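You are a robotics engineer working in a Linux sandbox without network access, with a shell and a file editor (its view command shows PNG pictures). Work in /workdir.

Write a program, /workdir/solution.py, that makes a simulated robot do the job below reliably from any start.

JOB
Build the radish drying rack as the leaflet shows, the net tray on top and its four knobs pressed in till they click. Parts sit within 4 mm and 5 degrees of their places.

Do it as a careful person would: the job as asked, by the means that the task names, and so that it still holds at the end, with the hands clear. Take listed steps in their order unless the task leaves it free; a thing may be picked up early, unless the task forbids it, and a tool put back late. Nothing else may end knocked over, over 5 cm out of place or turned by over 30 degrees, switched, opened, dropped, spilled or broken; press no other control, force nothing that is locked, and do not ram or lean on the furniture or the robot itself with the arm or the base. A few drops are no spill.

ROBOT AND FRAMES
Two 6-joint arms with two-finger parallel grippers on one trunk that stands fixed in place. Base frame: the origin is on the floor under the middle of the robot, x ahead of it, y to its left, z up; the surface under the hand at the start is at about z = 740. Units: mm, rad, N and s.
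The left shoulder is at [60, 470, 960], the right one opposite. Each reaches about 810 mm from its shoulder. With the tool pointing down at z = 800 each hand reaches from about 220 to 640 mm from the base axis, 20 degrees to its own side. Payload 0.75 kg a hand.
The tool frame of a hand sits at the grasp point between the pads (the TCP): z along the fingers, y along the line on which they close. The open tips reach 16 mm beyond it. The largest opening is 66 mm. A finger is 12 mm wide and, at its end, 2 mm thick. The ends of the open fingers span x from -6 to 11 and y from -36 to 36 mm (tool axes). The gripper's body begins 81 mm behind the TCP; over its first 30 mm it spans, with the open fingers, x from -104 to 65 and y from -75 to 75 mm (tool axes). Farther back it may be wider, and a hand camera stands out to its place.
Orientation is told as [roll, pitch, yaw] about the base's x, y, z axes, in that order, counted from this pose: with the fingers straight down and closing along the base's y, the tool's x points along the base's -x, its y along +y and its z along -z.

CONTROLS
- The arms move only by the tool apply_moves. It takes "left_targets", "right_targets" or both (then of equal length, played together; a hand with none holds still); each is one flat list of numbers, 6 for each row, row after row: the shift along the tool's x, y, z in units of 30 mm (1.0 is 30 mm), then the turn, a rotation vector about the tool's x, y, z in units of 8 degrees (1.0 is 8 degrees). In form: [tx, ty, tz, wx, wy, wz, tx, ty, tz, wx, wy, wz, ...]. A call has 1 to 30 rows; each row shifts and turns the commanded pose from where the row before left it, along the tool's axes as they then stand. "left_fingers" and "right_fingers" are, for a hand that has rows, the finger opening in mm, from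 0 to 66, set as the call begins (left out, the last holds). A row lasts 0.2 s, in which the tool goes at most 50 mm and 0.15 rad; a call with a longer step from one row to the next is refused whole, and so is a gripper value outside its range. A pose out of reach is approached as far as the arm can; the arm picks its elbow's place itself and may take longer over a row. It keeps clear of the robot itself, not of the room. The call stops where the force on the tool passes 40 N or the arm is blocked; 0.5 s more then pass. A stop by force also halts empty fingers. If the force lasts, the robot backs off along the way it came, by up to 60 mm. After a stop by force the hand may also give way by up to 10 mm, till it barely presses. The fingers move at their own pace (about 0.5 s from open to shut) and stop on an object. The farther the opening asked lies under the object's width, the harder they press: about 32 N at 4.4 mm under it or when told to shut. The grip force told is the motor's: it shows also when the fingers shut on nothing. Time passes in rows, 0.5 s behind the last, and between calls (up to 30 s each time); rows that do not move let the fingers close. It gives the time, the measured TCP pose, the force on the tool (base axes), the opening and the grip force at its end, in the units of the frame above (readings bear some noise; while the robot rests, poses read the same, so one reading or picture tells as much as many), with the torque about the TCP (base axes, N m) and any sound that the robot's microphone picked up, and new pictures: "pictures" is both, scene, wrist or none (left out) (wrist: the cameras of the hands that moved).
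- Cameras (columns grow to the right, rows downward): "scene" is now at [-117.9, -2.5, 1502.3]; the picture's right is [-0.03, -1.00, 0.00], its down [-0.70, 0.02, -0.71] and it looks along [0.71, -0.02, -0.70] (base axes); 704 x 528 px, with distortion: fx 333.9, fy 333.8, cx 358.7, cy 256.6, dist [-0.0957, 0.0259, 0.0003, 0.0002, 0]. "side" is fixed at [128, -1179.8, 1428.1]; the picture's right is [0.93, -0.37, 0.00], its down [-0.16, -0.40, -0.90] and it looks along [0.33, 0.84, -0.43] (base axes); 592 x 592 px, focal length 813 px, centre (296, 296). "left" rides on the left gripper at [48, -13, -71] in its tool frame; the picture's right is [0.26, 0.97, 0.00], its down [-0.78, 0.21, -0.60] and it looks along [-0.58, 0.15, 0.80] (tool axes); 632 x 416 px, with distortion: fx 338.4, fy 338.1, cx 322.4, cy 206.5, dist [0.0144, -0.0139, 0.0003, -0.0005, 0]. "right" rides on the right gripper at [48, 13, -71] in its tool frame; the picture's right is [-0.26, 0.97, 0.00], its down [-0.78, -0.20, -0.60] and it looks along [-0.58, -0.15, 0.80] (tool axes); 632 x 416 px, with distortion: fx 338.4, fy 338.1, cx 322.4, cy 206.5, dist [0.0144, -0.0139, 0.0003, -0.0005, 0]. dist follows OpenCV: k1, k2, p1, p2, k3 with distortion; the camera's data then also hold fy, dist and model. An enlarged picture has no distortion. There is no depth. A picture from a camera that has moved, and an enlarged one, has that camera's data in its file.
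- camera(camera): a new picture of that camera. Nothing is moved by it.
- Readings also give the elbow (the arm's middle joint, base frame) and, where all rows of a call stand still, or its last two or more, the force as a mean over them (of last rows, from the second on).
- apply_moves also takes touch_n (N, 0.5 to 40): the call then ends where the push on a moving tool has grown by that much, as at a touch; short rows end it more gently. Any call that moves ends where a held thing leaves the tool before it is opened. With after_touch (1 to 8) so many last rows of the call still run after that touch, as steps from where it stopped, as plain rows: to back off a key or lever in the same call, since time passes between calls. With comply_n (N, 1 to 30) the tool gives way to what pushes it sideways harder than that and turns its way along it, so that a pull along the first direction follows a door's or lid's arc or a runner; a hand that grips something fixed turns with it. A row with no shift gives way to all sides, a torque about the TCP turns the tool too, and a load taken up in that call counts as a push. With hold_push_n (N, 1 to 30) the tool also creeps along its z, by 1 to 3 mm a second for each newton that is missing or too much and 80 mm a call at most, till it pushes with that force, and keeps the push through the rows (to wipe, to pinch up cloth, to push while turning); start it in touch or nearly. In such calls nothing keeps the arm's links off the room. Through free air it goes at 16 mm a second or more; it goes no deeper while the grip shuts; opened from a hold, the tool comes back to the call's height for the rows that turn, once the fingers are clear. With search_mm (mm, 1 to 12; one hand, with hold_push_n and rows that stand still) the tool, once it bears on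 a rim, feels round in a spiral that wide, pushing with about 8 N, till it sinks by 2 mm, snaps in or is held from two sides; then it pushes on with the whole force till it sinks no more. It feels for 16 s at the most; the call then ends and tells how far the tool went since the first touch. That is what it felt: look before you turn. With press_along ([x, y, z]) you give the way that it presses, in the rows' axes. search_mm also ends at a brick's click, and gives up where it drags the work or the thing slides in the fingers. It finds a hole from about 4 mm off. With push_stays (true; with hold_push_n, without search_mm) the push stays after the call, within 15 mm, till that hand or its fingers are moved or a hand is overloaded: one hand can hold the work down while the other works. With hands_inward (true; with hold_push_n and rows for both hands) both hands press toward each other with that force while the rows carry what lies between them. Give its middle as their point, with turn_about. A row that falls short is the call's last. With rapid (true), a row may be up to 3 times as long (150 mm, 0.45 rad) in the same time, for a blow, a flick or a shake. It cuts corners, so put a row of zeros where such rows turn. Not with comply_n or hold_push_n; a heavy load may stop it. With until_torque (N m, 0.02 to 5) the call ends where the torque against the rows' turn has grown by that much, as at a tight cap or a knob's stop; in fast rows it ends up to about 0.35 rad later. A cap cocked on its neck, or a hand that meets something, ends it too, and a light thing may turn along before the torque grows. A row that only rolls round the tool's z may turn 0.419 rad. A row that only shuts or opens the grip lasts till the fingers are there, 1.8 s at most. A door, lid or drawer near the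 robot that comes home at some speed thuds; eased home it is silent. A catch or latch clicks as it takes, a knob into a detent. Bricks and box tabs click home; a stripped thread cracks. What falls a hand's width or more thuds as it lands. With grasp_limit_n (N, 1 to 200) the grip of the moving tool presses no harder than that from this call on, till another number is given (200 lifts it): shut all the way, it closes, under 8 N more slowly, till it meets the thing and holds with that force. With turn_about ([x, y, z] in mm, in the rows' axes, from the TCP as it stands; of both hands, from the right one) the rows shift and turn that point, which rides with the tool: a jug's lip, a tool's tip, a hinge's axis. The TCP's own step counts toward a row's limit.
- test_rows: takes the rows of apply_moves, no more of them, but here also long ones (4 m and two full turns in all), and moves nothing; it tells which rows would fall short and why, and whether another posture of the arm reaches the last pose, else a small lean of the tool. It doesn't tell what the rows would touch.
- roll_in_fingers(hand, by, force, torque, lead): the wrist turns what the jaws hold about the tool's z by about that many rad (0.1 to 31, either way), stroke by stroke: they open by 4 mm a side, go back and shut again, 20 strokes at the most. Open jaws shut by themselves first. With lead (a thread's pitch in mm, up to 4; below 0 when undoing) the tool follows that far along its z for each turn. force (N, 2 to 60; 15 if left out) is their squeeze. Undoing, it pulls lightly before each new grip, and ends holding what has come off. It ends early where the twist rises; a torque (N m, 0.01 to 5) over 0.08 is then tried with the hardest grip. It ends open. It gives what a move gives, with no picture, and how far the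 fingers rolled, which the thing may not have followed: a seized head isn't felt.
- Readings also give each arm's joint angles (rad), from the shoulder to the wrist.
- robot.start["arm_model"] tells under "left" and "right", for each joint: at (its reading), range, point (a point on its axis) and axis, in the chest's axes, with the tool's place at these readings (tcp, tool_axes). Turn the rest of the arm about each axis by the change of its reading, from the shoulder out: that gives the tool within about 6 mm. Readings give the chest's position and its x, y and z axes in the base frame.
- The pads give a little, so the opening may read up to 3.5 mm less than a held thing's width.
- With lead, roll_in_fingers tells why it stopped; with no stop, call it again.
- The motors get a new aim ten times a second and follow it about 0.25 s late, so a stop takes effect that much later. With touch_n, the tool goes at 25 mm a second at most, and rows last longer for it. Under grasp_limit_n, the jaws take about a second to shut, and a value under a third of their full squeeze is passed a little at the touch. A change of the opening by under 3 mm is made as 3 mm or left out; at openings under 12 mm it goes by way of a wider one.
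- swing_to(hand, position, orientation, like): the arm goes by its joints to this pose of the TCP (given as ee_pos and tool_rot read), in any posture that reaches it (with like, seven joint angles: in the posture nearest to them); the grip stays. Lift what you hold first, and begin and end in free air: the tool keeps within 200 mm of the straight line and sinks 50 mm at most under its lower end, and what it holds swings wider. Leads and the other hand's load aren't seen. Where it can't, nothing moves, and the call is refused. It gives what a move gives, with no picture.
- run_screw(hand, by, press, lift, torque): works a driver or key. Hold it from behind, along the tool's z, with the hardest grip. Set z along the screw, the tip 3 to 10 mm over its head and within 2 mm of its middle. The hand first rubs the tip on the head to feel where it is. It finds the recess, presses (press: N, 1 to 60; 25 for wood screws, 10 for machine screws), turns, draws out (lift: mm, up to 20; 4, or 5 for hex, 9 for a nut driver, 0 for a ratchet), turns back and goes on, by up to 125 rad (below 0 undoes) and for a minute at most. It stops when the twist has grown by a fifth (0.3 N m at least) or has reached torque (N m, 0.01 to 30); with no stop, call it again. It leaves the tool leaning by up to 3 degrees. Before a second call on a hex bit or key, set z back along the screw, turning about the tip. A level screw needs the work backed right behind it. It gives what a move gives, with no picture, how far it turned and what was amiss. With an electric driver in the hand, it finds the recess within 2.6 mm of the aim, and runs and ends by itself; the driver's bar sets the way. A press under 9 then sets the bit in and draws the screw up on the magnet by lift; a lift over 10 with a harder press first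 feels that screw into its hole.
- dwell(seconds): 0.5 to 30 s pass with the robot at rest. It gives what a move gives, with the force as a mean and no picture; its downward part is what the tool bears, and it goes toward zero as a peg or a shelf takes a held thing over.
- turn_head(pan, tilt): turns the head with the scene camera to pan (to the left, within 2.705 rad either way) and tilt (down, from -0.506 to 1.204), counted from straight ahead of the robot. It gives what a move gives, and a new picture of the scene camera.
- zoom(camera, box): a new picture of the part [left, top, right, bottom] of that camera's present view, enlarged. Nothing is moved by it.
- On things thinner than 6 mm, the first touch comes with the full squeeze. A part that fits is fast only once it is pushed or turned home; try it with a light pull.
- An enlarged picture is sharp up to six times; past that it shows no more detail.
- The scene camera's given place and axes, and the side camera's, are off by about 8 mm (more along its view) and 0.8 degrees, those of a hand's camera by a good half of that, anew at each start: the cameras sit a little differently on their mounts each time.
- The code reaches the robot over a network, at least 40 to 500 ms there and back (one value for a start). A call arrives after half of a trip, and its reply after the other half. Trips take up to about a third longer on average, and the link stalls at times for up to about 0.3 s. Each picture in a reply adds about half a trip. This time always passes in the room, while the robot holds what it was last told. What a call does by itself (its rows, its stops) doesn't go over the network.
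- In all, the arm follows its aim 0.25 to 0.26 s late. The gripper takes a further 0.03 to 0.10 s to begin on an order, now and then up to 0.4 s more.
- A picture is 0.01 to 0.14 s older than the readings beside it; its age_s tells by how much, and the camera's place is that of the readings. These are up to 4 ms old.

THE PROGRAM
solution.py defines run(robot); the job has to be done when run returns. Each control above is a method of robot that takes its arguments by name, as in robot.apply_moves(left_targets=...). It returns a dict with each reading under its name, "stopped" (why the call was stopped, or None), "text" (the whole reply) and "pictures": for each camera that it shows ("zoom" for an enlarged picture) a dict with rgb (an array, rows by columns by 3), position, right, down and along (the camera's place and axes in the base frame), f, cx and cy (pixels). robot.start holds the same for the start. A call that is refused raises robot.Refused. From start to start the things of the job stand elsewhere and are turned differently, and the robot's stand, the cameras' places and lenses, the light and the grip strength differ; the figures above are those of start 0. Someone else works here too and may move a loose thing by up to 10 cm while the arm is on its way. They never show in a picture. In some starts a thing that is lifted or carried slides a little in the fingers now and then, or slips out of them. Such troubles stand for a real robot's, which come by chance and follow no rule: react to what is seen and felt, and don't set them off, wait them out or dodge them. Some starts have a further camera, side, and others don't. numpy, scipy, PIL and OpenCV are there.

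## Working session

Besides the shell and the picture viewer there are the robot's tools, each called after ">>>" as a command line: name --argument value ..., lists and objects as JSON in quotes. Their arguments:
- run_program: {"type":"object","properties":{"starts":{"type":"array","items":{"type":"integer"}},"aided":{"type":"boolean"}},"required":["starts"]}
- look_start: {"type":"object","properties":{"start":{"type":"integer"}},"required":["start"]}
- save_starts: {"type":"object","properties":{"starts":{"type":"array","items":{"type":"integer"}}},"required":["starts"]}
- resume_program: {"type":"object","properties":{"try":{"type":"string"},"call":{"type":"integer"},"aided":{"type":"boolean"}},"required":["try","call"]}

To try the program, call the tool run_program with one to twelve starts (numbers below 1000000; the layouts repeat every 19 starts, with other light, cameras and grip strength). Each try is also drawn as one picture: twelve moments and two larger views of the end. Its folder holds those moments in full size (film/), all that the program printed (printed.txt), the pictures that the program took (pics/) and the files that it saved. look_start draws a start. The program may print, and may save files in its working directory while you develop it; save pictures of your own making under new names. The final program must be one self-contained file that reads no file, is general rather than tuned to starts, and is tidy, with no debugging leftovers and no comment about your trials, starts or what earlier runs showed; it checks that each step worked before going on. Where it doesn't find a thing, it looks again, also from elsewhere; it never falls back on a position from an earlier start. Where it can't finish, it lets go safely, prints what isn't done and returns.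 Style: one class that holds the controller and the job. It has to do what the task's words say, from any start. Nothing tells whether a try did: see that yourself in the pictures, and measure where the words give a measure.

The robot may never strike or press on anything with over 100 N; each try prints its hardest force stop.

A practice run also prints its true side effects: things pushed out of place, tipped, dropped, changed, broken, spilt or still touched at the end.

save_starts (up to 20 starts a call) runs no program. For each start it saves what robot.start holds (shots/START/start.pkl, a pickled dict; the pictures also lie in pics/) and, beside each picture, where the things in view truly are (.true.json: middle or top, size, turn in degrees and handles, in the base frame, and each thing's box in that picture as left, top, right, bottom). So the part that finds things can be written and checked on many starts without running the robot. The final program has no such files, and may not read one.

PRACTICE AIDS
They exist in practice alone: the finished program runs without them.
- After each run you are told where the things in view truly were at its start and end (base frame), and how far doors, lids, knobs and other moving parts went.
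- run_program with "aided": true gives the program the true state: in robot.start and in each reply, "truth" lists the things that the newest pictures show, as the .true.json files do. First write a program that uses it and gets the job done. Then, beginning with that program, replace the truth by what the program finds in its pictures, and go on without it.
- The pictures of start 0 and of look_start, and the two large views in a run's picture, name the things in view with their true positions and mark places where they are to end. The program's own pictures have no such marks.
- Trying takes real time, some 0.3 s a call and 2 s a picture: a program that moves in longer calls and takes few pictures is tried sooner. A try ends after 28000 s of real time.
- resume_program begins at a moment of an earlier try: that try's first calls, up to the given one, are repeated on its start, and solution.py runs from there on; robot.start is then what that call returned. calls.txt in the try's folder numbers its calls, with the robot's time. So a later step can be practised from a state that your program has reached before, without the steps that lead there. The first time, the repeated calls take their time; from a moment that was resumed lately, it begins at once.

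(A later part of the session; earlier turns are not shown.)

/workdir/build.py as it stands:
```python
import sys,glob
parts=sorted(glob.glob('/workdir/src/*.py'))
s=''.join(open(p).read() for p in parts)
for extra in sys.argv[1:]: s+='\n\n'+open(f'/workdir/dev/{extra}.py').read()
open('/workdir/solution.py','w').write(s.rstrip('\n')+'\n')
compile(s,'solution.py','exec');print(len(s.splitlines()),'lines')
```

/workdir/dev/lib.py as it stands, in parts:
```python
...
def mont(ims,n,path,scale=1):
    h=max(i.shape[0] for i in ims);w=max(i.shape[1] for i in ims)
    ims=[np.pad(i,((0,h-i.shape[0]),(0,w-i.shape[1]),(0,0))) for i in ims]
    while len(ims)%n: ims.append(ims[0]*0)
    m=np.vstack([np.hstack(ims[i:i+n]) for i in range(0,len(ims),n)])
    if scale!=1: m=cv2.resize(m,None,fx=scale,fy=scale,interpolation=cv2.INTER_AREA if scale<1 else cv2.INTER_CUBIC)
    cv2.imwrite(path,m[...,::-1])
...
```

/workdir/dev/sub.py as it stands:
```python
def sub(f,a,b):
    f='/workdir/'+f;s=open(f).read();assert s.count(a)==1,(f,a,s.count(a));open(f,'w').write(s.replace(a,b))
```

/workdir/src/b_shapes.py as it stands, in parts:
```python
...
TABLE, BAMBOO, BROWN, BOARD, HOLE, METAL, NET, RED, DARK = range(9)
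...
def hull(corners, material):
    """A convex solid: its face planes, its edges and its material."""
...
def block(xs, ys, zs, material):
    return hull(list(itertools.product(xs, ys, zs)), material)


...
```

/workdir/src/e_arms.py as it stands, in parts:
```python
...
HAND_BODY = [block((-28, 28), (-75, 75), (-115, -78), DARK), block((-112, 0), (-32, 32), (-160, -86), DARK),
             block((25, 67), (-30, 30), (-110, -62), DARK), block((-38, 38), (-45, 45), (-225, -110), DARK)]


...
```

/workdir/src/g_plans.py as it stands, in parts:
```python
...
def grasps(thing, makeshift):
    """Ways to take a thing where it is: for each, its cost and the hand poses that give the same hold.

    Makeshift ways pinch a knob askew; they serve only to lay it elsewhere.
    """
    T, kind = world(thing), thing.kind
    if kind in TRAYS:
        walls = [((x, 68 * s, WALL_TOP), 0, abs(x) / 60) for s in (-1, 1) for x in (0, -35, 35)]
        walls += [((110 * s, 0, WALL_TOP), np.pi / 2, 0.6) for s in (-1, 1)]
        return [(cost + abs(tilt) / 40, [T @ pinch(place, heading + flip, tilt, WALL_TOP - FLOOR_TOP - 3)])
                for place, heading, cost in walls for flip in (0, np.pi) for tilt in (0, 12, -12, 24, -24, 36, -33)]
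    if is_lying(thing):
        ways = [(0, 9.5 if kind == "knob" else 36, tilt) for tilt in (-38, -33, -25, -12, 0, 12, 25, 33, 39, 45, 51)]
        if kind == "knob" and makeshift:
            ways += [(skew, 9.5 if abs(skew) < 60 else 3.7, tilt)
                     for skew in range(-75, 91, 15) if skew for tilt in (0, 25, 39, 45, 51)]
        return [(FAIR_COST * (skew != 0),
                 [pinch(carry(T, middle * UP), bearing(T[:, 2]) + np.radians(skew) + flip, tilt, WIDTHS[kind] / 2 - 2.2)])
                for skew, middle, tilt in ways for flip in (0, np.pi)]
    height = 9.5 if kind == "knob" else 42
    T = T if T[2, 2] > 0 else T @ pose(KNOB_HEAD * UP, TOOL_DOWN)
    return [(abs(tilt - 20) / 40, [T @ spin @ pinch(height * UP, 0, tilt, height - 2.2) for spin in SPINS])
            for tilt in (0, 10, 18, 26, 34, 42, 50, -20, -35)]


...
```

View /workdir/my/a.png

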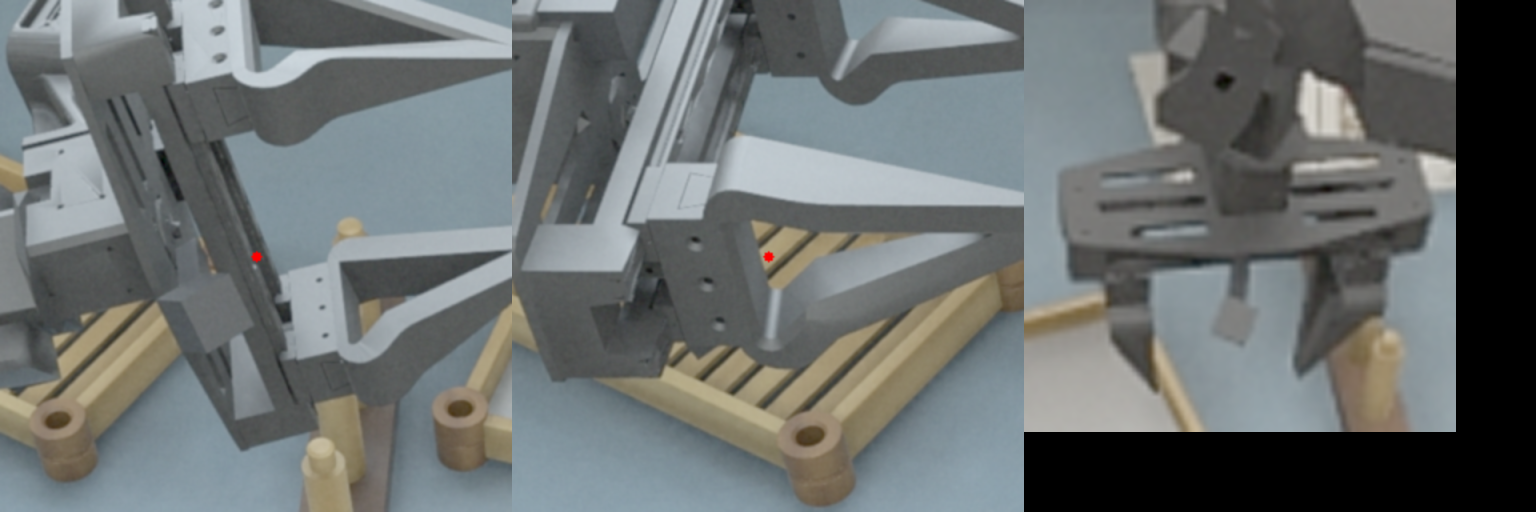

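```bash
cd /workdir && python - <<'E'
import sys;sys.path.insert(0,'dev')
from sub import sub
sub('src/e_arms.py','''             block((25, 67), (-30, 30), (-110, -62), DARK), block((-38, 38), (-45, 45), (-225, -110), DARK)]
''','''             hull([(x, y, z) for x, z in ((25, -70), (57, -66), (66, -78), (25, -115)) for y in (-26, 26)], DARK),
             block((-38, 38), (-45, 45), (-225, -110), DARK)]
''')
sub('src/g_plans.py','33, 39, 45, 51)]\n        if','33, 39, 45, 50, 54)]\n        if')
sub('src/g_plans.py','(0, 25, 39, 45, 51)','(0, 25, 39, 45, 50)')
E
(python my/r1.py 7 0 1 2 3 4 5 6 8 9 > /tmp/a.txt &  python my/r1.py 18 10 11 12 13 14 15 16 17 > /tmp/b.txt; wait); cat /tmp/a.txt /tmp/b.txt | grep -v "^The rack is" | cut -c1-400 | sed 's/cal. cal. //'
```

```text
7 17s 2022 d@480,25:L1.4 k@310,100:L1.0 p:L1.0 p:L0.9 p:R1.3 k@450,-560:R9.4 p:R0.9 s:L1.3 p:L0.8 p:L0.7 p:R1.0 p:R1.0 n:R1.8 k:L3.3 k:L3.8 k:R2.8 k:R2.6
0 17s 1969 d@500,85:L1.6 k@290,120:L1.9 p:L0.8 p:L0.8 p:R1.8 p:R0.9 s:L0.8 p:L0.8 p:L1.0 p:R1.7 p:R1.8 n:R2.9 k:L2.7 k:L3.1 k:R3.0 k:L3.1
1 18s 1994 d@540,-80:R2.0 k@370,-160:R0.8 p:L1.5 p:L0.9 p:R1.3 p:R0.8 s:L3.5 p:L1.5 p:L1.5 p:R1.5 p:R1.3 n:R1.5 k:L3.5 k:R3.4 k:R3.5 k:R2.7
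2 20s 2143 d@460,-35:R1.0 k@310,120:L0.9 k@310,-100:R0.9 p:L1.0 p:L1.0 p:R0.9 p:R0.8 s:L1.7 p:L1.3 p:L2.0 p:R1.4 p:R1.0 n:R1.3 k:L2.7 k:L2.7 k:R4.8 k:L7.0
3 19s 2327 d@440,55:L0.9 k@290,140:L2.2 k@390,-240:R1.6 k@370,720:L1.8 k@290,-140:R2.9 p:L1.1 p:L1.0 p:R0.9 p:R0.9 s:L0.8 p:L1.7 p:L0.9 p:R0.8 p:R1.0 n:R2.0 k:L2.9 k:L3.6 k:R2.8 k:R3.4
4 18s 2048 d@460,10:L1.8 k@370,200:L0.9 k@430,360:L8.2 p:L0.9 p:L0.8 p:R0.9 p:R0.9 s:L1.1 p:L0.8 p:L0.9 p:R1.0 p:R1.4 n:R1.8 k:L2.8 k:L2.9 k:R2.7 k:R4.5
5 16s 1973 d@500,10:R3.2 k@330,-280:R1.0 p:L1.1 p:L0.9 p:R1.1 p:R0.8 s:L1.2 p:L0.9 p:L0.8 p:R1.1 p:R0.8 n:R1.9 k:L4.7 k:L4.1 k:R2.8 k:R3.0
6 22s 2041 k@410,-660:R0.9 k@450,-560:R0.8 d@460,-20:R2.7 p:L1.0 p:L0.9 p:R0.8 p:R0.8 s:L1.6 p:L1.1 p:L1.0 p:R0.9 p:R1.6 n:R1.2 k:L3.6 k:R3.0 k:R2.6 k:R2.6
8 15s 1883 d@460,70:L1.4 p:L0.9 p:L0.9 p:R1.2 p:R0.9 s:L0.9 p:L0.8 p:L0.8 p:R1.3 p:R1.6 n:R2.7 k:L2.8 k:L3.0 k:R2.9 k:R2.7
9 15s 2012 d@540,70:L1.7 k@310,100:L6.3 p:L1.4 p:L0.8 p:R1.5 p:R0.9 s:L1.3 p:L1.6 p:L0.8 p:R1.6 p:R0.9 n:R3.0 k:L3.0 k:L2.7 k:R3.0 k:L2.8
18 19s 2334 d@480,-20:R1.2 k@430,320:L1.2 k@330,-120:R3.0 p:L1.1 p:L0.9 p:R0.9 p:R0.8 s:L1.8 p:L0.9 k@450,540:L7.1 k@470,420:L9.4 p:L0.9 p:R1.0 p:R1.4 n:R1.3 k:L2.7 k:L2.8 k:R3.0 k:L5.0
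10 18s 2047 d@460,-50:R0.9 k@310,160:L0.8 k@350,-200:R1.3 p:L0.9 p:L0.9 p:R1.1 p:R1.0 s:L1.6 p:L0.9 p:L1.1 p:R0.9 p:R0.8 n:R1.0 k:L2.8 k:L3.3 k:R3.3 k:R2.9
11 18s 1987 d@480,-125:R0.9 p:R1.4 p:L1.0 p:R1.0 p:R1.0 s:L3.1 p:L1.9 p:L1.1 p:R0.9 p:R0.8 n:R0.8 k:L2.9 k:L3.6 k:R3.3 k:R3.0
12 17s 1987 d@480,40:L1.5 k@310,120:L2.4 p:L1.0 p:L0.8 p:R1.0 p:R0.9 s:L1.0 p:L1.3 p:L0.8 p:R1.0 p:R1.0 n:R2.1 k:L2.8 k:L2.7 k:R3.0 k:L3.7
13 32s 2008 k@430,300:L0.8 k@330,-180:R6.8 d@440,130:L0.9 p:L1.1 p:L1.0 p:L1.3 p:L1.1 s:L0.7 p:L0.9 p:L0.8 p:R3.2 p:R1.9 n:R3.4 k:L4.4 k:L2.6 k:R3.2 k:R2.8
14 18s 1991 d@500,70:L3.1 k@410,660:L2.8 p:L1.0 p:L0.9 p:R1.9 p:R0.9 s:L0.9 p:L0.9 p:L0.9 p:R1.9 p:R1.0 n:R3.0 k:L2.7 k:L2.6 k:R2.9 k:R3.1
15 18s 1995 d@520,-80:R1.2 k@310,-160:R1.2 p:L1.4 p:L1.0 p:R1.1 p:R0.9 s:L2.9 p:L1.9 p:L1.7 p:R1.7 p:R0.8 n:R1.1 k:L2.7 k:R3.0 k:R2.9 k:R3.1
16 17s 2043 d@440,115:L1.0 k@290,140:L6.0 k@310,-160:L8.8 k@350,740:L1.6 p:L1.1 p:L1.0 p:R1.0 p:R1.0 s:L0.8 p:L1.0 p:L0.8 p:R1.0 p:R1.0 n:R2.8 k:L2.8 k:L4.4 k:R2.8 k:L3.4
17 15s 1898 d@460,-35:R1.5 k@390,240:L0.9 p:L1.0 p:L0.9 p:R0.9 p:R1.0 s:L1.9 p:L1.4 p:L1.2 p:R1.0 p:R1.0 n:R1.2 k:L2.7 k:L3.0 k:R2.7 k:R4.1
```

```bash
cd /workdir && python build.py dbg w
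```

```text
1870 lines
```

>>> run_program --starts '[38,46,49]'

```text
start 38: the program ran to its end; ended at 711 s after 401 calls; force stops 0; side effects: rack post0 on the floor; picture: runs/026_start38/film.png
truly, at the start (base frame, mm): drip tray middle [574.0, 85.0, 756.0], turned -15.0 degrees; slatted tray middle [491.0, 512.0, 756.0], turned 179.0 degrees; net tray middle [468.0, -359.0, 756.0], turned 138.0 degrees; bamboo post middle [538.0, 327.0, 785.0], turned -77.0 degrees; bamboo post middle [500.0, -123.0, 785.0], turned -81.0 degrees; bamboo post middle [585.0, 338.0, 785.0], turned -77.0 degrees; bamboo post middle [548.0, -116.0, 785.0], turned -81.0 degrees; bamboo post middle [632.0, 348.0, 785.0], turned -77.0 degrees; bamboo post middle [595.0, -109.0, 785.0], turned -81.0 degrees; bamboo post middle [678.0, 359.0, 785.0], turned -77.0 degrees; bamboo post middle [643.0, -101.0, 785.0], turned -81.0 degrees; corner knob middle [376.0, 154.0, 752.0], turned 60.0 degrees; corner knob middle [396.0, 19.0, 752.0], turned -104.0 degrees; corner knob middle [388.0, 70.0, 752.0], turned -1.0 degrees; corner knob middle [313.0, -167.0, 752.0], turned -12.0 degrees; peg board middle [524.0, -119.0, 748.0], turned -81.0 degrees
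truly, at the end (base frame, mm): drip tray middle [472.0, 87.0, 756.0], turned -123.0 degrees; slatted tray middle [547.0, 467.0, 764.0], turned 162.0 degrees; net tray middle [468.0, -359.0, 756.0], turned 138.0 degrees; bamboo post middle [908.0, -74.0, 10.0], turned 164.0 degrees; bamboo post middle [469.0, -42.0, 801.0], turned -119.0 degrees; bamboo post middle [460.0, 29.0, 758.0], turned 69.0 degrees; bamboo post middle [355.0, 33.0, 801.0], turned -63.0 degrees; bamboo post middle [708.0, 212.0, 750.0], turned 137.0 degrees; bamboo post middle [593.0, -109.0, 785.0], turned -80.0 degrees; bamboo post middle [675.0, 356.0, 785.0], turned -81.0 degrees; bamboo post middle [640.0, -101.0, 785.0], turned -80.0 degrees; corner knob middle [345.0, 214.0, 752.0], turned 79.0 degrees; corner knob middle [302.0, -70.0, 752.0], turned -91.0 degrees; corner knob middle [301.0, 136.0, 752.0], turned -90.0 degrees; corner knob middle [313.0, -167.0, 752.0], turned -12.0 degrees
Not done: lower posts, slatted tray, upper posts, net tray, knobs (the slatted tray does not sit in the left hand as it should).
402 calls 711s cpu 99 | 145:the drip tray is not where it was | 363:the slatted tray does not sit in the left hand as it should | 370:the slatted tray does not sit in the left hand as it should | 377:the slatted tray does not sit in the left hand as it should | 384:the slatted tray does not sit in the left hand as it should | 391:the slatted tray does not sit in the left hand as it should | 398:the slatted tray does not sit in the left hand as it should

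start 46: the program ran to its end; ended at 555 s after 286 calls; force stops 0; side effects: none; picture: runs/026_start46/film.png
truly, at the start (base frame, mm): drip tray middle [495.0, 68.0, 756.0], turned 143.0 degrees; slatted tray middle [621.0, 443.0, 756.0], turned -12.0 degrees; net tray middle [436.0, -367.0, 756.0], turned 29.0 degrees; bamboo post middle [448.0, 281.0, 785.0], turned -91.0 degrees; bamboo post middle [459.0, -111.0, 785.0], turned -89.0 degrees; bamboo post middle [496.0, 280.0, 785.0], turned -91.0 degrees; bamboo post middle [507.0, -111.0, 785.0], turned -89.0 degrees; bamboo post middle [544.0, 279.0, 785.0], turned -91.0 degrees; bamboo post middle [555.0, -110.0, 785.0], turned -89.0 degrees; bamboo post middle [592.0, 278.0, 785.0], turned -91.0 degrees; bamboo post middle [603.0, -109.0, 785.0], turned -89.0 degrees; corner knob middle [299.0, 353.0, 752.0], turned -80.0 degrees; corner knob middle [346.0, -203.0, 752.0], turned -167.0 degrees; corner knob middle [306.0, 175.0, 752.0], turned 73.0 degrees; corner knob middle [459.0, -186.0, 752.0], turned -1.0 degrees; peg board middle [483.0, -111.0, 748.0], turned -89.0 degrees
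truly, at the end (base frame, mm): drip tray middle [467.0, 82.0, 756.0], turned 89.0 degrees; slatted tray middle [623.0, 442.0, 756.0], turned -12.0 degrees; net tray middle [436.0, -367.0, 756.0], turned 29.0 degrees; bamboo post middle [537.0, 190.0, 801.0], turned -107.0 degrees; bamboo post middle [532.0, -30.0, 801.0], turned -76.0 degrees; bamboo post middle [401.0, 194.0, 801.0], turned -107.0 degrees; bamboo post middle [396.0, -26.0, 801.0], turned -61.0 degrees; bamboo post middle [542.0, 279.0, 785.0], turned -91.0 degrees; bamboo post middle [554.0, -111.0, 785.0], turned -89.0 degrees; bamboo post middle [590.0, 278.0, 785.0], turned -91.0 degrees; bamboo post middle [602.0, -110.0, 785.0], turned -89.0 degrees; corner knob middle [299.0, 353.0, 752.0], turned -80.0 degrees; corner knob middle [346.0, -203.0, 752.0], turned -167.0 degrees; corner knob middle [306.0, 175.0, 752.0], turned 73.0 degrees; corner knob middle [459.0, -186.0, 752.0], turned -1.0 degrees
Not done: slatted tray, upper posts, net tray, knobs (the slatted tray does not sit in the left hand as it should).
287 calls 555s cpu 83 | 62:the left arm stopped: stopped in row 8 (left hand): the arm was blocked; the commanded pose is now the measured one | 229:the slatted tray does not sit in the left hand as it should | 236:the slatted tray does not sit in the left hand as it should | 243:the slatted tray does not sit in the left hand as it should | 250:the slatted tray does not sit in the left hand as it should | 257:the slatted tray does not sit in the left hand as it should | 264:the slatted tray does not sit in the left hand as it should

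start 49: the program ran to its end; ended at 905 s after 486 calls; force stops 0; side effects: none; picture: runs/026_start49/film.png
truly, at the start (base frame, mm): drip tray middle [513.0, -101.0, 756.0], turned -80.0 degrees; slatted tray middle [587.0, 263.0, 756.0], turned -165.0 degrees; net tray middle [438.0, -535.0, 756.0], turned 87.0 degrees; bamboo post middle [356.0, 71.0, 785.0], turned -90.0 degrees; bamboo post middle [386.0, -317.0, 785.0], turned -90.0 degrees; bamboo post middle [404.0, 71.0, 785.0], turned -90.0 degrees; bamboo post middle [434.0, -317.0, 785.0], turned -90.0 degrees; bamboo post middle [452.0, 71.0, 785.0], turned -90.0 degrees; bamboo post middle [482.0, -317.0, 785.0], turned -90.0 degrees; bamboo post middle [500.0, 71.0, 785.0], turned -90.0 degrees; bamboo post middle [530.0, -317.0, 785.0], turned -90.0 degrees; corner knob middle [353.0, -14.0, 752.0], turned 24.0 degrees; corner knob middle [306.0, -111.0, 752.0], turned -44.0 degrees; corner knob middle [369.0, 276.0, 752.0], turned -77.0 degrees; corner knob middle [341.0, -248.0, 752.0], turned 97.0 degrees; peg board middle [410.0, -317.0, 748.0], turned -90.0 degrees
truly, at the end (base frame, mm): drip tray middle [463.0, -138.0, 756.0], turned -92.0 degrees; slatted tray middle [463.0, -139.0, 846.0], turned 88.0 degrees; net tray middle [438.0, -535.0, 756.0], turned 87.0 degrees; bamboo post middle [535.0, -31.0, 801.0], turned -92.0 degrees; bamboo post middle [527.0, -251.0, 801.0], turned -92.0 degrees; bamboo post middle [399.0, -26.0, 801.0], turned -105.0 degrees; bamboo post middle [391.0, -246.0, 801.0], turned -62.0 degrees; bamboo post middle [450.0, 71.0, 785.0], turned -92.0 degrees; bamboo post middle [483.0, -317.0, 785.0], turned -89.0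 degrees; bamboo post middle [498.0, 72.0, 785.0], turned -89.0 degrees; bamboo post middle [531.0, -316.0, 785.0], turned -89.0 degrees; corner knob middle [326.0, 187.0, 752.0], turned 90.0 degrees; corner knob middle [306.0, -111.0, 752.0], turned -44.0 degrees; corner knob middle [369.0, 276.0, 752.0], turned -77.0 degrees; corner knob middle [341.0, -248.0, 752.0], turned 97.0 degrees
Not done: upper posts, net tray, knobs (the post does not sit in the left hand as it should).
487 calls 905s cpu 102 | 337:the post does not sit in the left hand as it should | 357:the post does not sit in the left hand as it should | 382:the post does not sit in the left hand as it should | 408:the post does not sit in the left hand as it should | 428:the post does not sit in the left hand as it should | 458:the post does not sit in the left hand as it should
```

```bash
cd /workdir && grep -v "settle\|square" runs/026_start38/dbg.txt | cut -c1-190 | sed -n 4,110p
```

```text
[48 135s] survey {} net tray 455,-349,-0; slatted tray 468,524,0; drip tray 556,97,0; board 541,345,0; board 508,-108,0; knob 302,-159,12; knob 375,80,12; knob 360,168,12; knob 378,26,12 bui
[48 135s] MOVE knob 374.8 80.1 751.6 -> 290.0 120.0 751.6 left cost 2.1 tilt-in-hand 90
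[50 152s]   look l knob rel 4.2 0.2 0.7 moved 4.4 0.1 -0.0 a=0.88/90 all=0.88/90 
[58 159s]   grip 21.9
[62 166s]   look l   hold 1.8 -0.1 -1.7 -0.0 -0.1 -0.4 a=0.63/114
[77 178s]   lower True -2.2 0.4 -0.8 0.1 0.5 1.0
[80 183s]   look l knob rel 0.7 -5.6 0.0 moved 0.6 -5.0 0.0 a=0.90/101 all=0.90/101 
[80 183s] MOVE knob 360.3 168.3 751.6 -> 330.0 220.0 751.6 left cost 0.9 tilt-in-hand 90
[82 190s]   look l knob rel 2.4 0.7 0.7 moved 2.2 0.6 -0.0 a=0.95/88 all=0.95/88 
[86 195s]   grip 21.9
[90 202s]   look l   hold 0.4 -0.6 -5.5 0.1 1.0 0.5 a=0.66/109
[103 214s]   lower True -5.6 1.3 -1.8 0.3 1.1 0.7
[106 218s]   look l knob rel 3.0 3.1 0.3 moved 2.9 2.6 0.0 a=0.92/99 all=0.92/99 
[106 218s] MOVE knob 378.0 25.7 751.6 -> 290.0 -60.0 751.6 right cost 1.4 tilt-in-hand 115
[110 234s]   look r knob rel -1.0 -1.4 0.8 moved -1.2 -1.1 -0.0 a=1.00/115 all=1.00/115 
[117 241s]   grip 22.5
[121 251s]   look r   hold 1.3 0.2 -0.5 -0.1 -0.6 -0.2 a=0.71/181
[138 265s]   lower True -0.8 -1.6 -0.7 0.1 -0.1 -0.5
[141 268s]   look r knob rel -0.4 -2.3 0.1 moved -0.4 -2.1 0.0 a=0.89/131 all=0.89/131 
[141 268s] MOVE drip tray 555.6 97.4 740.0 -> 460.0 100.0 740.0 left cost 1.7 tilt-in-hand 0
[145 288s]   look l drip tray rel -0.6 0.5 -0.8 moved 0.0 0.0 0.0 a=0.00/160 all=0.00/160 
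[145 288s] !!! the drip tray is not where it was < look<look<take<move<move<set_base<advance
[150 296s] survey {} net tray 455,-349,0; slatted tray 468,524,0; drip tray 599,162,0; board 541,345,0; board 508,-108,0; knob 286,114,12; knob 291,-60,12; knob 302,-159,12; knob 330,223,12 
[150 296s] MOVE drip tray 599.2 161.5 740.0 -> 460.0 100.0 740.0 left cost 1.9 tilt-in-hand 0
[152 313s]   look l drip tray rel 3.3 2.7 0.8 moved 3.0 2.3 -0.0 a=0.91/159 all=0.91/159 
[160 321s]   grip 7.8
[164 331s]   look l   hold 0.0 -0.4 0.1 0.0 -0.1 -0.3 a=0.63/49
[185 349s]   lower True -0.2 1.8 2.8 1.8 -0.1 0.4
[188 353s]   look l drip tray rel 0.1 0.9 -0.0 moved 0.0 0.7 0.0 a=0.96/169 all=0.96/169 
[193 360s] survey {} net tray 455,-349,0; slatted tray 468,524,0; drip tray 456,102,0; board 541,345,0; board 508,-108,0; knob 286,114,12; knob 291,-60,12; knob 302,-159,12; knob 330,223,12 
[193 360s] MOVE knob 286.5 114.3 751.6 -> 290.0 140.0 751.6 left cost 0.8 tilt-in-hand 90
[195 375s]   look l knob rel 4.0 -0.4 0.9 moved 3.6 -0.4 -0.0 a=0.93/89 all=0.93/89 
[202 382s]   grip 22.2
[206 387s]   look l   hold 0.4 0.0 -2.2 -0.0 -0.1 -0.3 a=0.60/111
[217 396s]   lower True -3.5 0.6 -0.6 -0.3 0.5 0.7
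[220 400s]   look l knob rel 1.2 6.2 0.3 moved 1.4 5.3 0.0 a=0.82/102 all=0.82/102 
[220 400s] MOVE post 517.4 339.9 756.0 -> 569.9 162.5 772.0 left cost 0.9 tilt-in-hand 18
[222 406s]   look l post rel 1.3 0.3 1.0 moved 1.1 0.3 0.0 a=0.99/78 all=0.99/195 
[230 414s]   grip 17.4
[234 422s]   look l drip tray rel 3.7 0.5 1.1 moved 3.2 0.7 -0.0 a=0.93/92 all=0.93/92  hold 0.0 -0.1 -0.2 0.5 0.4 -0.2 a=0.79/109
[248 434s]   look l drip tray rel 0.6 -0.6 0.3 moved 0.5 -0.3 -0.0 a=0.74/103 all=0.74/103  hold -0.1 -0.0 -0.2 -0.1 0.2 0.0 a=0.60/103
[250 436s]   lower True 0.5 0.0 0.9 -0.1 -0.5 -0.2
[253 441s]   look l post rel 1.2 -0.2 1.4 moved 0.8 -0.0 0.5 a=0.76/105 all=0.85/196 
[253 441s]   left OK 110.1 -68.1 32.5 tilt 0.6
[253 441s] MOVE post 565.3 351.3 756.0 -> 457.1 231.7 772.0 left cost 0.8 tilt-in-hand 18
[255 445s]   look l post rel -1.3 0.2 1.3 moved -1.5 0.3 0.0 a=0.99/78 all=0.99/210 
[261 452s]   grip 17.4
[265 458s]   look l drip tray rel 0.2 -0.2 1.4 moved -0.6 0.3 -0.0 a=0.87/99 all=0.87/99  hold -0.6 -0.2 -0.5 0.1 -0.2 -0.0 a=0.73/89
[281 472s]   look l drip tray rel 0.3 -0.3 0.3 moved 0.6 -0.2 0.0 a=0.96/113 all=0.96/113  hold -0.0 0.0 -0.1 -0.0 -0.1 0.0 a=0.55/98
[283 474s]   lower True 0.1 -0.0 0.8 0.2 -0.3 0.2
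[286 478s]   look l post rel -0.4 0.4 0.1 moved -0.3 0.4 0.2 a=0.67/86 all=0.80/290 
[286 478s]   left OK 110.0 67.8 32.2 tilt 0.7
[286 478s] MOVE post 484.6 -111.6 756.0 -> 461.6 -26.4 772.0 right cost 0.9 tilt-in-hand 18
[289 491s]   look r post rel -0.3 -1.1 0.2 moved -0.4 -0.9 0.0 a=0.97/86 all=0.98/204 
[297 499s]   grip 17.4
[301 504s]   look r drip tray rel -2.9 -1.4 1.0 moved -2.8 -1.6 -0.0 a=0.80/86 all=0.80/86  hold 0.2 -0.3 0.1 -0.5 -0.1 0.1 a=0.71/133
[315 516s]   look r drip tray rel -1.0 -1.6 -0.1 moved -0.9 -1.6 -0.0 a=0.80/90 all=0.80/90  hold -0.4 -0.0 -0.0 0.5 0.3 -0.2 a=0.59/150
[317 518s]   lower True 0.3 -0.6 -0.3 -0.6 0.5 0.4
[318 520s] HEARD thud
[320 522s] HEARD thud
[320 522s]   look r post rel -6.0 -1.8 0.4 moved -6.0 -1.8 0.1 a=0.74/92 all=0.70/305 
[320 522s]   left OK -109.9 -67.6 32.1 tilt 0.3
[320 522s] MOVE post 531.6 -104.8 756.0 -> 336.9 41.8 772.0 right cost 0.9 tilt-in-hand 18
[322 525s]   look r post rel -2.5 -1.3 -0.4 moved -2.2 -1.2 0.0 a=0.97/90 all=0.89/239 
[330 533s]   grip 17.4
[334 542s]   look r drip tray rel -0.5 -0.5 0.7 moved -0.8 -0.7 -0.0 a=0.84/238 all=0.71/289  hold -0.6 0.5 -0.1 -0.4 0.2 0.1 a=0.64/132
[344 550s]   look r drip tray rel 0.3 -0.9 0.2 moved 0.3 -0.4 -0.0 a=0.89/261 all=0.79/296  hold 0.1 0.0 -0.6 -0.1 -0.2 0.0 a=0.59/136
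[346 552s]   lower True 0.4 0.6 0.7 0.0 0.6 0.2
[349 556s]   look r post rel -0.4 0.9 -0.6 moved -0.5 0.5 -0.1 a=0.78/104 all=0.76/528 
[349 556s]   left OK -109.6 68.4 31.9 tilt 0.9
[349 556s] MOVE slatted tray 468.2 524.0 740.0 -> 452.5 96.6 830.0 left cost 0.7 tilt-in-hand 0
[353 570s]   look l slatted tray rel 0.9 -0.7 0.8 moved 0.7 -0.7 -0.0 a=0.62/633 all=0.62/633 
[358 575s]   grip 7.5
[363 587s]   look l drip tray rel 0.3 -0.3 0.3 moved 0.0 0.0 0.0 a=0.00/0 all=0.33/294  hold -0.9 0.0 -1.2 -0.5 0.2 0.1 a=0.33/294
[363 587s] !!! the slatted tray does not sit in the left hand as it should < check_hold<check_hold<look<look<leave<leave<move
[368 595s] survey {'post': 1} net tray 455,-349,0; drip tray 454,98,0; board 537,347,0; board 506,-109,0; knob 287,146,12; knob 291,-60,12; knob 302,-159,12; knob 330,224,12; post 474,31,9 b
[368 595s] MOVE post 606.7 364.3 756.0 -> 571.0 153.9 772.0 left cost 1.3 tilt-in-hand 26
[370 610s]   look l drip tray rel 0.3 -0.2 0.3 moved 0.0 0.0 0.0 a=0.00/0 all=0.22/278  hold 1.1 -0.4 0.1 -0.6 -0.2 0.3 a=0.22/278
[370 610s] !!! the slatted tray does not sit in the left hand as it should < check_hold<check_hold<look<look<leave<leave<move
[375 618s] survey {'post': 1} net tray 455,-349,0; drip tray 454,98,0; board 537,347,0; board 506,-109,0; knob 287,146,12; knob 291,-60,12; knob 302,-159,12; knob 330,223,12; post 475,31,9 b
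[375 618s] MOVE post 606.7 364.3 756.0 -> 571.0 153.9 772.0 left cost 1.1 tilt-in-hand 18
[377 632s]   look l drip tray rel 0.0 0.0 0.0 moved 0.0 0.0 0.0 a=0.00/0 all=0.00/299  hold 1.3 -0.3 0.9 0.8 0.8 -0.4 a=0.00/299
[377 632s] !!! the slatted tray does not sit in the left hand as it should < check_hold<check_hold<look<look<leave<leave<move
[382 640s] survey {'post': 1} net tray 455,-349,0; drip tray 454,98,0; board 537,347,0; board 506,-109,0; knob 287,146,12; knob 291,-60,12; knob 302,-159,12; knob 330,223,12; post 475,31,9 b
[382 640s] MOVE post 606.7 364.3 756.0 -> 571.0 153.9 772.0 left cost 1.0 tilt-in-hand 18
[384 654s]   look l drip tray rel 0.2 -0.1 0.6 moved 0.0 0.0 0.0 a=0.00/0 all=0.09/325  hold 1.6 -1.4 0.6 0.6 0.3 -0.7 a=0.09/325
[384 654s] !!! the slatted tray does not sit in the left hand as it should < check_hold<check_hold<look<look<leave<leave<move
[389 662s] survey {'post': 1} net tray 455,-349,0; drip tray 454,98,-0; board 537,347,0; board 506,-109,0; knob 287,146,12; knob 291,-60,12; knob 302,-159,12; knob 330,223,12; post 475,31,9 
[389 662s] MOVE post 606.7 364.3 756.0 -> 571.0 153.9 772.0 left cost 1.2 tilt-in-hand 18
[391 677s]   look l drip tray rel 0.0 0.0 0.0 moved 0.0 0.0 0.0 a=0.00/0 all=0.35/327  hold -5.3 0.3 5.0 0.7 9.3 -0.2 a=0.35/327
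[391 677s] !!! the slatted tray does not sit in the left hand as it should < check_hold<check_hold<look<look<leave<leave<move
[396 685s] survey {'post': 1} net tray 455,-349,0; drip tray 454,98,-0; board 537,347,0; board 506,-109,0; knob 287,146,12; knob 291,-60,12; knob 302,-159,12; knob 330,223,12; post 475,31,9 
[396 685s] MOVE post 606.7 364.3 756.0 -> 571.0 153.9 772.0 left cost 1.1 tilt-in-hand 18
[398 700s]   look l drip tray rel 0.0 -0.0 0.3 moved 0.0 0.0 0.0 a=0.00/0 all=0.36/329  hold -0.1 0.1 0.3 0.2 0.0 0.0 a=0.36/329
[398 700s] !!! the slatted tray does not sit in the left hand as it should < check_hold<check_hold<look<look<leave<leave<move
```

```bash
cd /workdir && awk -F'[][ ]' '$2>=234 && $2<=349' runs/026_start38/dbg.txt | grep -v "MOVE\|grip" | cut -c1-120 | grep "settle\|square\|HEARD\|lower\|left"; cat > dev/ld2.py <<'E'
from lib import *
def load(d):
    log=pickle.load(open(glob.glob(f'/workdir/runs/{d}*')[0]+'/log.pkl','rb'));return log
def pic(log,n,k=None):
    p=log[n][2]['pictures'];p=p[k] if k else list(p.values())[0]
    return cv2.imdecode(p['rgb'],1) if p['rgb'].ndim<3 else p['rgb']
def fits(d,ns,path='/workdir/my/a.png',n=3,scale=.55):
    D=glob.glob(f'/workdir/runs/{d}*')[0]
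    mont([cv2.imread(f)[...,::-1] for k in ns for f in sorted(glob.glob(f'{D}/fit_{k:04d}*'))],n,path,scale)
E
cd dev && python -c "
from ld2 import *
fits('026_start38',[301,315,320,286,334,349])
log=load('026_start38')
for n in range(312,321): print(n,log[n][0],log[n][2]['right_ft_force'],log[n][2]['right_torque'],log[n][2]['right_ee_pos'],log[n][2]['right_gripper_width'],log[n][2].get('heard'))
"
```

```text
[236 425s]     square n=2 off 0.1 0.1 0.4
[237 426s]     settle z=35.0 n=0 off -0.3 0.3 0.6 F 3.3 -2.2 1.2
[240 428s]     settle z=29.0 n=3 off -0.7 -0.5 -0.9 F 2.2 -1.9 0.5
[241 429s]     settle z=26.0 n=1 off -0.5 0.1 0.3 F -2.6 2.3 1.8
[244 431s]     settle z=23.0 n=3 off 0.1 -0.8 -0.4 F -5.6 2.7 -0.8
[247 434s]     settle z=20.5 n=3 off 0.5 -1.0 2.0 F 1.5 -1.1 2.5
[250 436s]     settle z=19.7 n=2 off 0.6 -0.0 1.3 F 0.9 -0.3 9.1
[250 436s]   lower True 0.5 0.0 0.9 -0.1 -0.5 -0.2
[253 441s]   left OK 110.1 -68.1 32.5 tilt 0.6
[256 446s]     square n=1 off -0.2 -0.2 0.3
[260 450s]     settle z=60.4 n=2 off -0.2 0.2 -0.7 F 1.9 0.5 0.2
[265 458s]     square n=0 off 0.1 0.4 -0.1
[271 464s]     settle z=35.0 n=5 off 0.1 0.1 -0.5 F -0.3 0.0 0.9
[273 465s]     settle z=29.0 n=2 off -0.1 0.1 -0.7 F -0.5 0.7 0.7
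[276 468s]     settle z=26.0 n=3 off -0.7 0.4 -0.9 F -1.7 0.3 -0.5
[277 468s]     settle z=23.0 n=1 off -0.3 0.1 -0.1 F 2.1 -0.9 1.5
[280 471s]     settle z=20.5 n=3 off 0.3 -0.3 0.4 F -1.3 0.7 4.4
[283 474s]     settle z=19.7 n=2 off 0.1 0.0 1.1 F -3.1 3.3 6.9
[283 474s]   lower True 0.1 -0.0 0.8 0.2 -0.3 0.2
[286 478s]   left OK 110.0 67.8 32.2 tilt 0.7
[289 491s]     square n=0 off -0.4 0.3 -0.1
[296 498s]     settle z=60.4 n=5 off 0.7 -0.5 0.5 F -0.7 -0.6 -0.2
[301 504s]     square n=0 off -0.5 0.0 0.1
[305 508s]     settle z=35.0 n=3 off 0.2 -0.5 0.9 F -3.7 -3.3 0.5
[308 511s]     settle z=29.0 n=3 off 0.3 -0.3 -0.1 F -2.4 -2.6 0.7
[311 513s]     settle z=26.0 n=3 off 1.7 1.2 0.5 F 1.3 2.5 0.0
[312 514s]     settle z=23.0 n=1 off -0.3 0.0 -0.1 F 3.0 2.8 0.4
[314 516s]     settle z=20.5 n=2 off -0.5 -0.1 0.0 F 1.0 1.9 0.6
[317 518s]     settle z=19.7 n=2 off 0.4 -0.7 0.0 F 0.6 0.6 -0.2
[317 518s]   lower True 0.3 -0.6 -0.3 -0.6 0.5 0.4
[318 520s] HEARD thud
[320 522s] HEARD thud
[320 522s]   left OK -109.9 -67.6 32.1 tilt 0.3
[322 525s]     square n=0 off -0.3 -0.0 1.1
[329 532s]     settle z=60.4 n=5 off -1.6 0.2 -1.8 F -3.2 -1.7 0.2
[334 542s]     square n=0 off 0.0 -0.0 -0.2
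[336 544s]     settle z=35.0 n=1 off -0.0 0.5 0.4 F 1.2 1.1 2.1
[337 545s]     settle z=29.0 n=1 off -0.4 -0.1 0.4 F -0.4 -1.1 2.3
[340 547s]     settle z=26.0 n=3 off 0.0 -0.4 -0.8 F -1.9 -2.7 -0.4
[342 549s]     settle z=23.0 n=2 off 0.1 -0.3 -0.5 F -1.3 -1.8 0.5
[343 550s]     settle z=20.5 n=1 off 0.0 -0.4 -0.5 F -2.4 -3.9 2.4
[346 552s]     settle z=19.7 n=2 off -0.0 0.6 1.0 F -2.8 -4.2 2.4
[346 552s]   lower True 0.4 0.6 0.7 0.0 0.6 0.2
[349 556s]   left OK -109.6 68.4 31.9 tilt 0.9
312 apply_moves [3.0, 2.8, 0.4] [-0.01, 0.01, 0.0] [479.4, -44.5, 819.3] 17.4 None
313 apply_moves [2.9, 2.5, 0.9] [-0.02, 0.0, 0.02] [479.2, -44.5, 817.2] 17.4 None
314 apply_moves [1.0, 1.9, 0.6] [-0.07, 0.05, -0.01] [479.2, -44.5, 817.0] 17.4 None
315 apply_moves [1.4, 1.4, 0.3] [-0.07, 0.04, 0.02] [479.2, -44.5, 816.8] 17.4 None
316 apply_moves [3.6, 4.2, 0.9] [0.11, -0.16, 0.0] [478.4, -44.9, 815.9] 17.4 None
317 apply_moves [0.6, 0.6, -0.2] [0.15, -0.14, 0.02] [477.2, -45.7, 816.0] 17.4 None
318 apply_moves [-0.1, -0.3, -1.3] [0.09, -0.07, 0.01] [476.2, -45.9, 815.9] 38.4 thud
319 apply_moves [4.1, 3.9, -0.9] [0.06, -0.03, -0.04] [466.3, -53.9, 852.7] 38.4 None
320 apply_moves [3.7, 2.7, -0.9] [0.1, -0.02, -0.02] [466.1, -54.1, 852.7] 38.4 thud
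```

View /workdir/my/a.png

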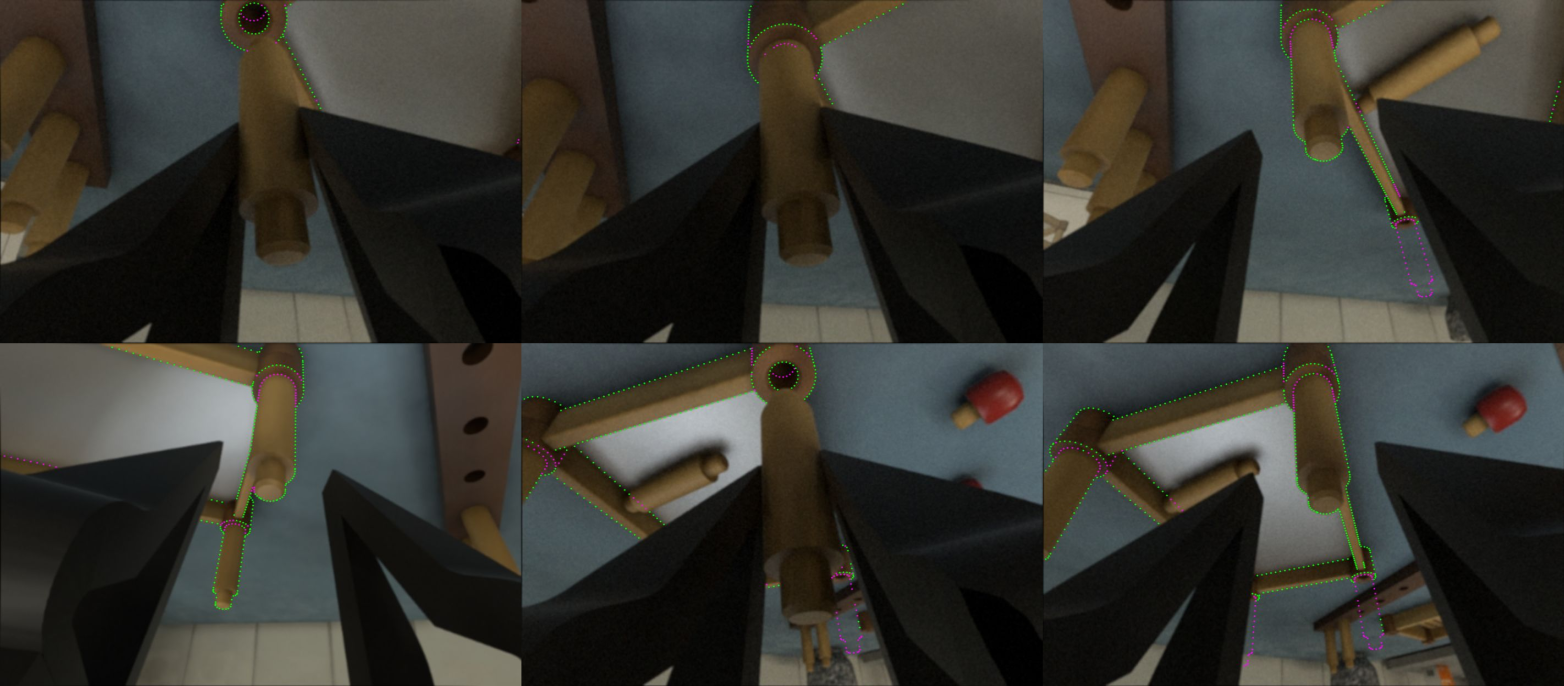

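```bash
cd /workdir && sed -n 315,321p runs/026_start38/calls.txt | cut -c1-200; cat > dev/rawlib.py <<'E'
import numpy as np,cv2
from scipy.spatial.transform import Rotation
class Raw:
    def __init__(s,robot,h): s.robot=robot;s.h=h;s.r=robot.start;s.show('start')
    def show(s,tag):
        r,h=s.r,s.h;print(tag,r[h+'_ee_pos'],np.degrees(r[h+'_tool_rot']).round(1),'F',r[h+'_ft_force'],'w',r[h+'_gripper_width'],r[h+'_gripper_force'],r.get('heard') or '')
    def R(s): return Rotation.from_euler('xyz',s.r[s.h+'_tool_rot']).as_matrix()@np.diag([-1,1,-1])
    def go(s,d=(0,0,0),n=1,w=None,tag='',**k):
        row=list(s.R().T@np.array(d,float)/30/n)+[0,0,0]
        if w is not None: k[s.h+'_fingers']=w
        s.r=s.robot.apply_moves(**{s.h+'_targets':row*n},**k);s.show(tag or f'{d} {w}')
E
cat > /tmp/s.py <<'E'
def run(robot):
    a=Raw(robot,'right');a.go(n=2,w=38);a.go(n=10)
E
cat dev/rawlib.py /tmp/s.py > solution.py
```

```text
315 516.5 s apply_moves
316 517.5 s apply_moves
317 518.3 s apply_moves
318 519.5 s apply_moves
319 521.1 s apply_moves
320 521.9 s apply_moves
321 524.6 s apply_moves
```

>>> resume_program --try "026_start38" --call 317

```text
start 38: the program ran to its end; ended at 522 s after 2 calls; force stops 0; side effects: none; picture: runs/027_start38/film.png
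truly, at the start (base frame, mm): drip tray middle [574.0, 85.0, 756.0], turned -15.0 degrees; slatted tray middle [491.0, 512.0, 756.0], turned 179.0 degrees; net tray middle [468.0, -359.0, 756.0], turned 138.0 degrees; bamboo post middle [538.0, 327.0, 785.0], turned -77.0 degrees; bamboo post middle [500.0, -123.0, 785.0], turned -81.0 degrees; bamboo post middle [585.0, 338.0, 785.0], turned -77.0 degrees; bamboo post middle [548.0, -116.0, 785.0], turned -81.0 degrees; bamboo post middle [632.0, 348.0, 785.0], turned -77.0 degrees; bamboo post middle [595.0, -109.0, 785.0], turned -81.0 degrees; bamboo post middle [678.0, 359.0, 785.0], turned -77.0 degrees; bamboo post middle [643.0, -101.0, 785.0], turned -81.0 degrees; corner knob middle [376.0, 154.0, 752.0], turned 60.0 degrees; corner knob middle [396.0, 19.0, 752.0], turned -104.0 degrees; corner knob middle [388.0, 70.0, 752.0], turned -1.0 degrees; corner knob middle [313.0, -167.0, 752.0], turned -12.0 degrees; peg board middle [524.0, -119.0, 748.0], turned -81.0 degrees
truly, at the end (base frame, mm): drip tray middle [472.0, 91.0, 756.0], turned -122.0 degrees; slatted tray middle [491.0, 512.0, 756.0], turned 179.0 degrees; net tray middle [468.0, -359.0, 756.0], turned 138.0 degrees; bamboo post middle [518.0, 101.0, 758.0], turned -65.0 degrees; bamboo post middle [312.0, -47.0, 750.0], turned 4.0 degrees; bamboo post middle [473.0, 423.0, 750.0], turned -86.0 degrees; bamboo post middle [546.0, -117.0, 785.0], turned -81.0 degrees; bamboo post middle [628.0, 350.0, 785.0], turned -77.0 degrees; bamboo post middle [593.0, -109.0, 785.0], turned -81.0 degrees; bamboo post middle [675.0, 360.0, 785.0], turned -77.0 degrees; bamboo post middle [641.0, -101.0, 785.0], turned -80.0 degrees; corner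 knob middle [345.0, 214.0, 752.0], turned 79.0 degrees; corner knob middle [287.0, -75.0, 752.0], turned -100.0 degrees; corner knob middle [301.0, 136.0, 752.0], turned -90.0 degrees; corner knob middle [313.0, -167.0, 752.0], turned -12.0 degrees; peg board middle [522.0, -121.0, 748.0], turned -81.0 degrees
start [477.0, -45.7, 815.9] [  2.7 -15.6  40.3] F [0.9, -0.8, -0.5] w 17.4 33.0 
(0, 0, 0) 38 [476.1, -45.9, 815.9] [  2.7 -15.3  40.2] F [0.4, 0.8, -0.7] w 38.4 0.1 thud
(0, 0, 0) None [476.1, -45.7, 816.2] [  2.7 -15.3  40.2] F [0.7, -0.7, -0.6] w 38.4 0.1
```

```bash
cd /workdir && cat > /tmp/s.py <<'E'
def run(robot):
    a=Raw(robot,'right')
    for _ in range(4): a.go((0,0,-1.5))
    a.go(n=2,w=38);a.go(n=10)
E
cat dev/rawlib.py /tmp/s.py > solution.py
```

```text
(no output)
```

>>> resume_program --try "026_start38" --call 317

```text
start 38: the program ran to its end; ended at 525 s after 6 calls; force stops 0; side effects: none; picture: runs/028_start38/film.png
truly, at the start (base frame, mm): drip tray middle [574.0, 85.0, 756.0], turned -15.0 degrees; slatted tray middle [491.0, 512.0, 756.0], turned 179.0 degrees; net tray middle [468.0, -359.0, 756.0], turned 138.0 degrees; bamboo post middle [538.0, 327.0, 785.0], turned -77.0 degrees; bamboo post middle [500.0, -123.0, 785.0], turned -81.0 degrees; bamboo post middle [585.0, 338.0, 785.0], turned -77.0 degrees; bamboo post middle [548.0, -116.0, 785.0], turned -81.0 degrees; bamboo post middle [632.0, 348.0, 785.0], turned -77.0 degrees; bamboo post middle [595.0, -109.0, 785.0], turned -81.0 degrees; bamboo post middle [678.0, 359.0, 785.0], turned -77.0 degrees; bamboo post middle [643.0, -101.0, 785.0], turned -81.0 degrees; corner knob middle [376.0, 154.0, 752.0], turned 60.0 degrees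; corner knob middle [396.0, 19.0, 752.0], turned -104.0 degrees; corner knob middle [388.0, 70.0, 752.0], turned -1.0 degrees; corner knob middle [313.0, -167.0, 752.0], turned -12.0 degrees; peg board middle [524.0, -119.0, 748.0], turned -81.0 degrees
truly, at the end (base frame, mm): drip tray middle [480.0, 85.0, 756.0], turned -125.0 degrees; slatted tray middle [491.0, 512.0, 756.0], turned 179.0 degrees; net tray middle [468.0, -359.0, 756.0], turned 138.0 degrees; bamboo post middle [936.0, -4.0, 750.0], turned -112.0 degrees; bamboo post middle [825.0, 23.0, 750.0], turned -179.0 degrees; bamboo post middle [458.0, 248.0, 750.0], turned 73.0 degrees; bamboo post middle [546.0, -117.0, 785.0], turned -81.0 degrees; bamboo post middle [628.0, 350.0, 785.0], turned -77.0 degrees; bamboo post middle [593.0, -109.0, 785.0], turned -81.0 degrees; bamboo post middle [675.0, 360.0, 785.0], turned -77.0 degrees; bamboo post middle [641.0, -101.0, 785.0], turned -80.0 degrees; corner knob middle [345.0, 214.0, 752.0], turned 79.0 degrees; corner knob middle [302.0, -70.0, 752.0], turned -91.0 degrees; corner knob middle [301.0, 136.0, 752.0], turned -90.0 degrees; corner knob middle [313.0, -167.0, 752.0], turned -12.0 degrees; peg board middle [522.0, -121.0, 748.0], turned -81.0 degrees
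start [477.0, -45.7, 815.9] [  2.7 -15.6  40.3] F [0.9, -0.8, -0.5] w 17.4 33.0 
(0, 0, -1.5) None [476.9, -45.7, 816.0] [  2.7 -15.5  40.3] F [1.6, 1.4, 0.0] w 17.4 32.9 
(0, 0, -1.5) None [476.8, -45.7, 815.9] [  2.7 -15.5  40.3] F [1.8, 0.5, 0.1] w 17.4 32.9 
(0, 0, -1.5) None [476.9, -45.6, 815.9] [  2.7 -15.6  40.3] F [0.0, 0.4, 0.7] w 17.4 32.9 
(0, 0, -1.5) None [476.9, -45.5, 815.9] [  2.7 -15.6  40.3] F [-1.1, -1.6, 3.9] w 17.4 32.9 
(0, 0, 0) 38 [477.3, -44.7, 816.2] [  2.7 -15.8  40.2] F [0.1, -0.2, 0.6] w 38.4 0.1 thud, thud
(0, 0, 0) None [477.1, -44.8, 815.8] [  2.7 -15.8  40.2] F [0.5, -0.6, 0.4] w 38.4 0.1
```

```bash
cd /workdir && cat > /tmp/s.py <<'E'
def run(robot):
    a=Raw(robot,'right')
    for f in (12,6,3,1.5,1): a.go(n=3,w=0,grasp_limit_n=f,tag=f'limit {f}',pictures='wrist')
    a.go(n=2,w=22,pictures='wrist');a.go(n=2,w=38,pictures='wrist');a.go(n=10)
E
cat dev/rawlib.py /tmp/s.py > solution.py
```

```text
(no output)
```

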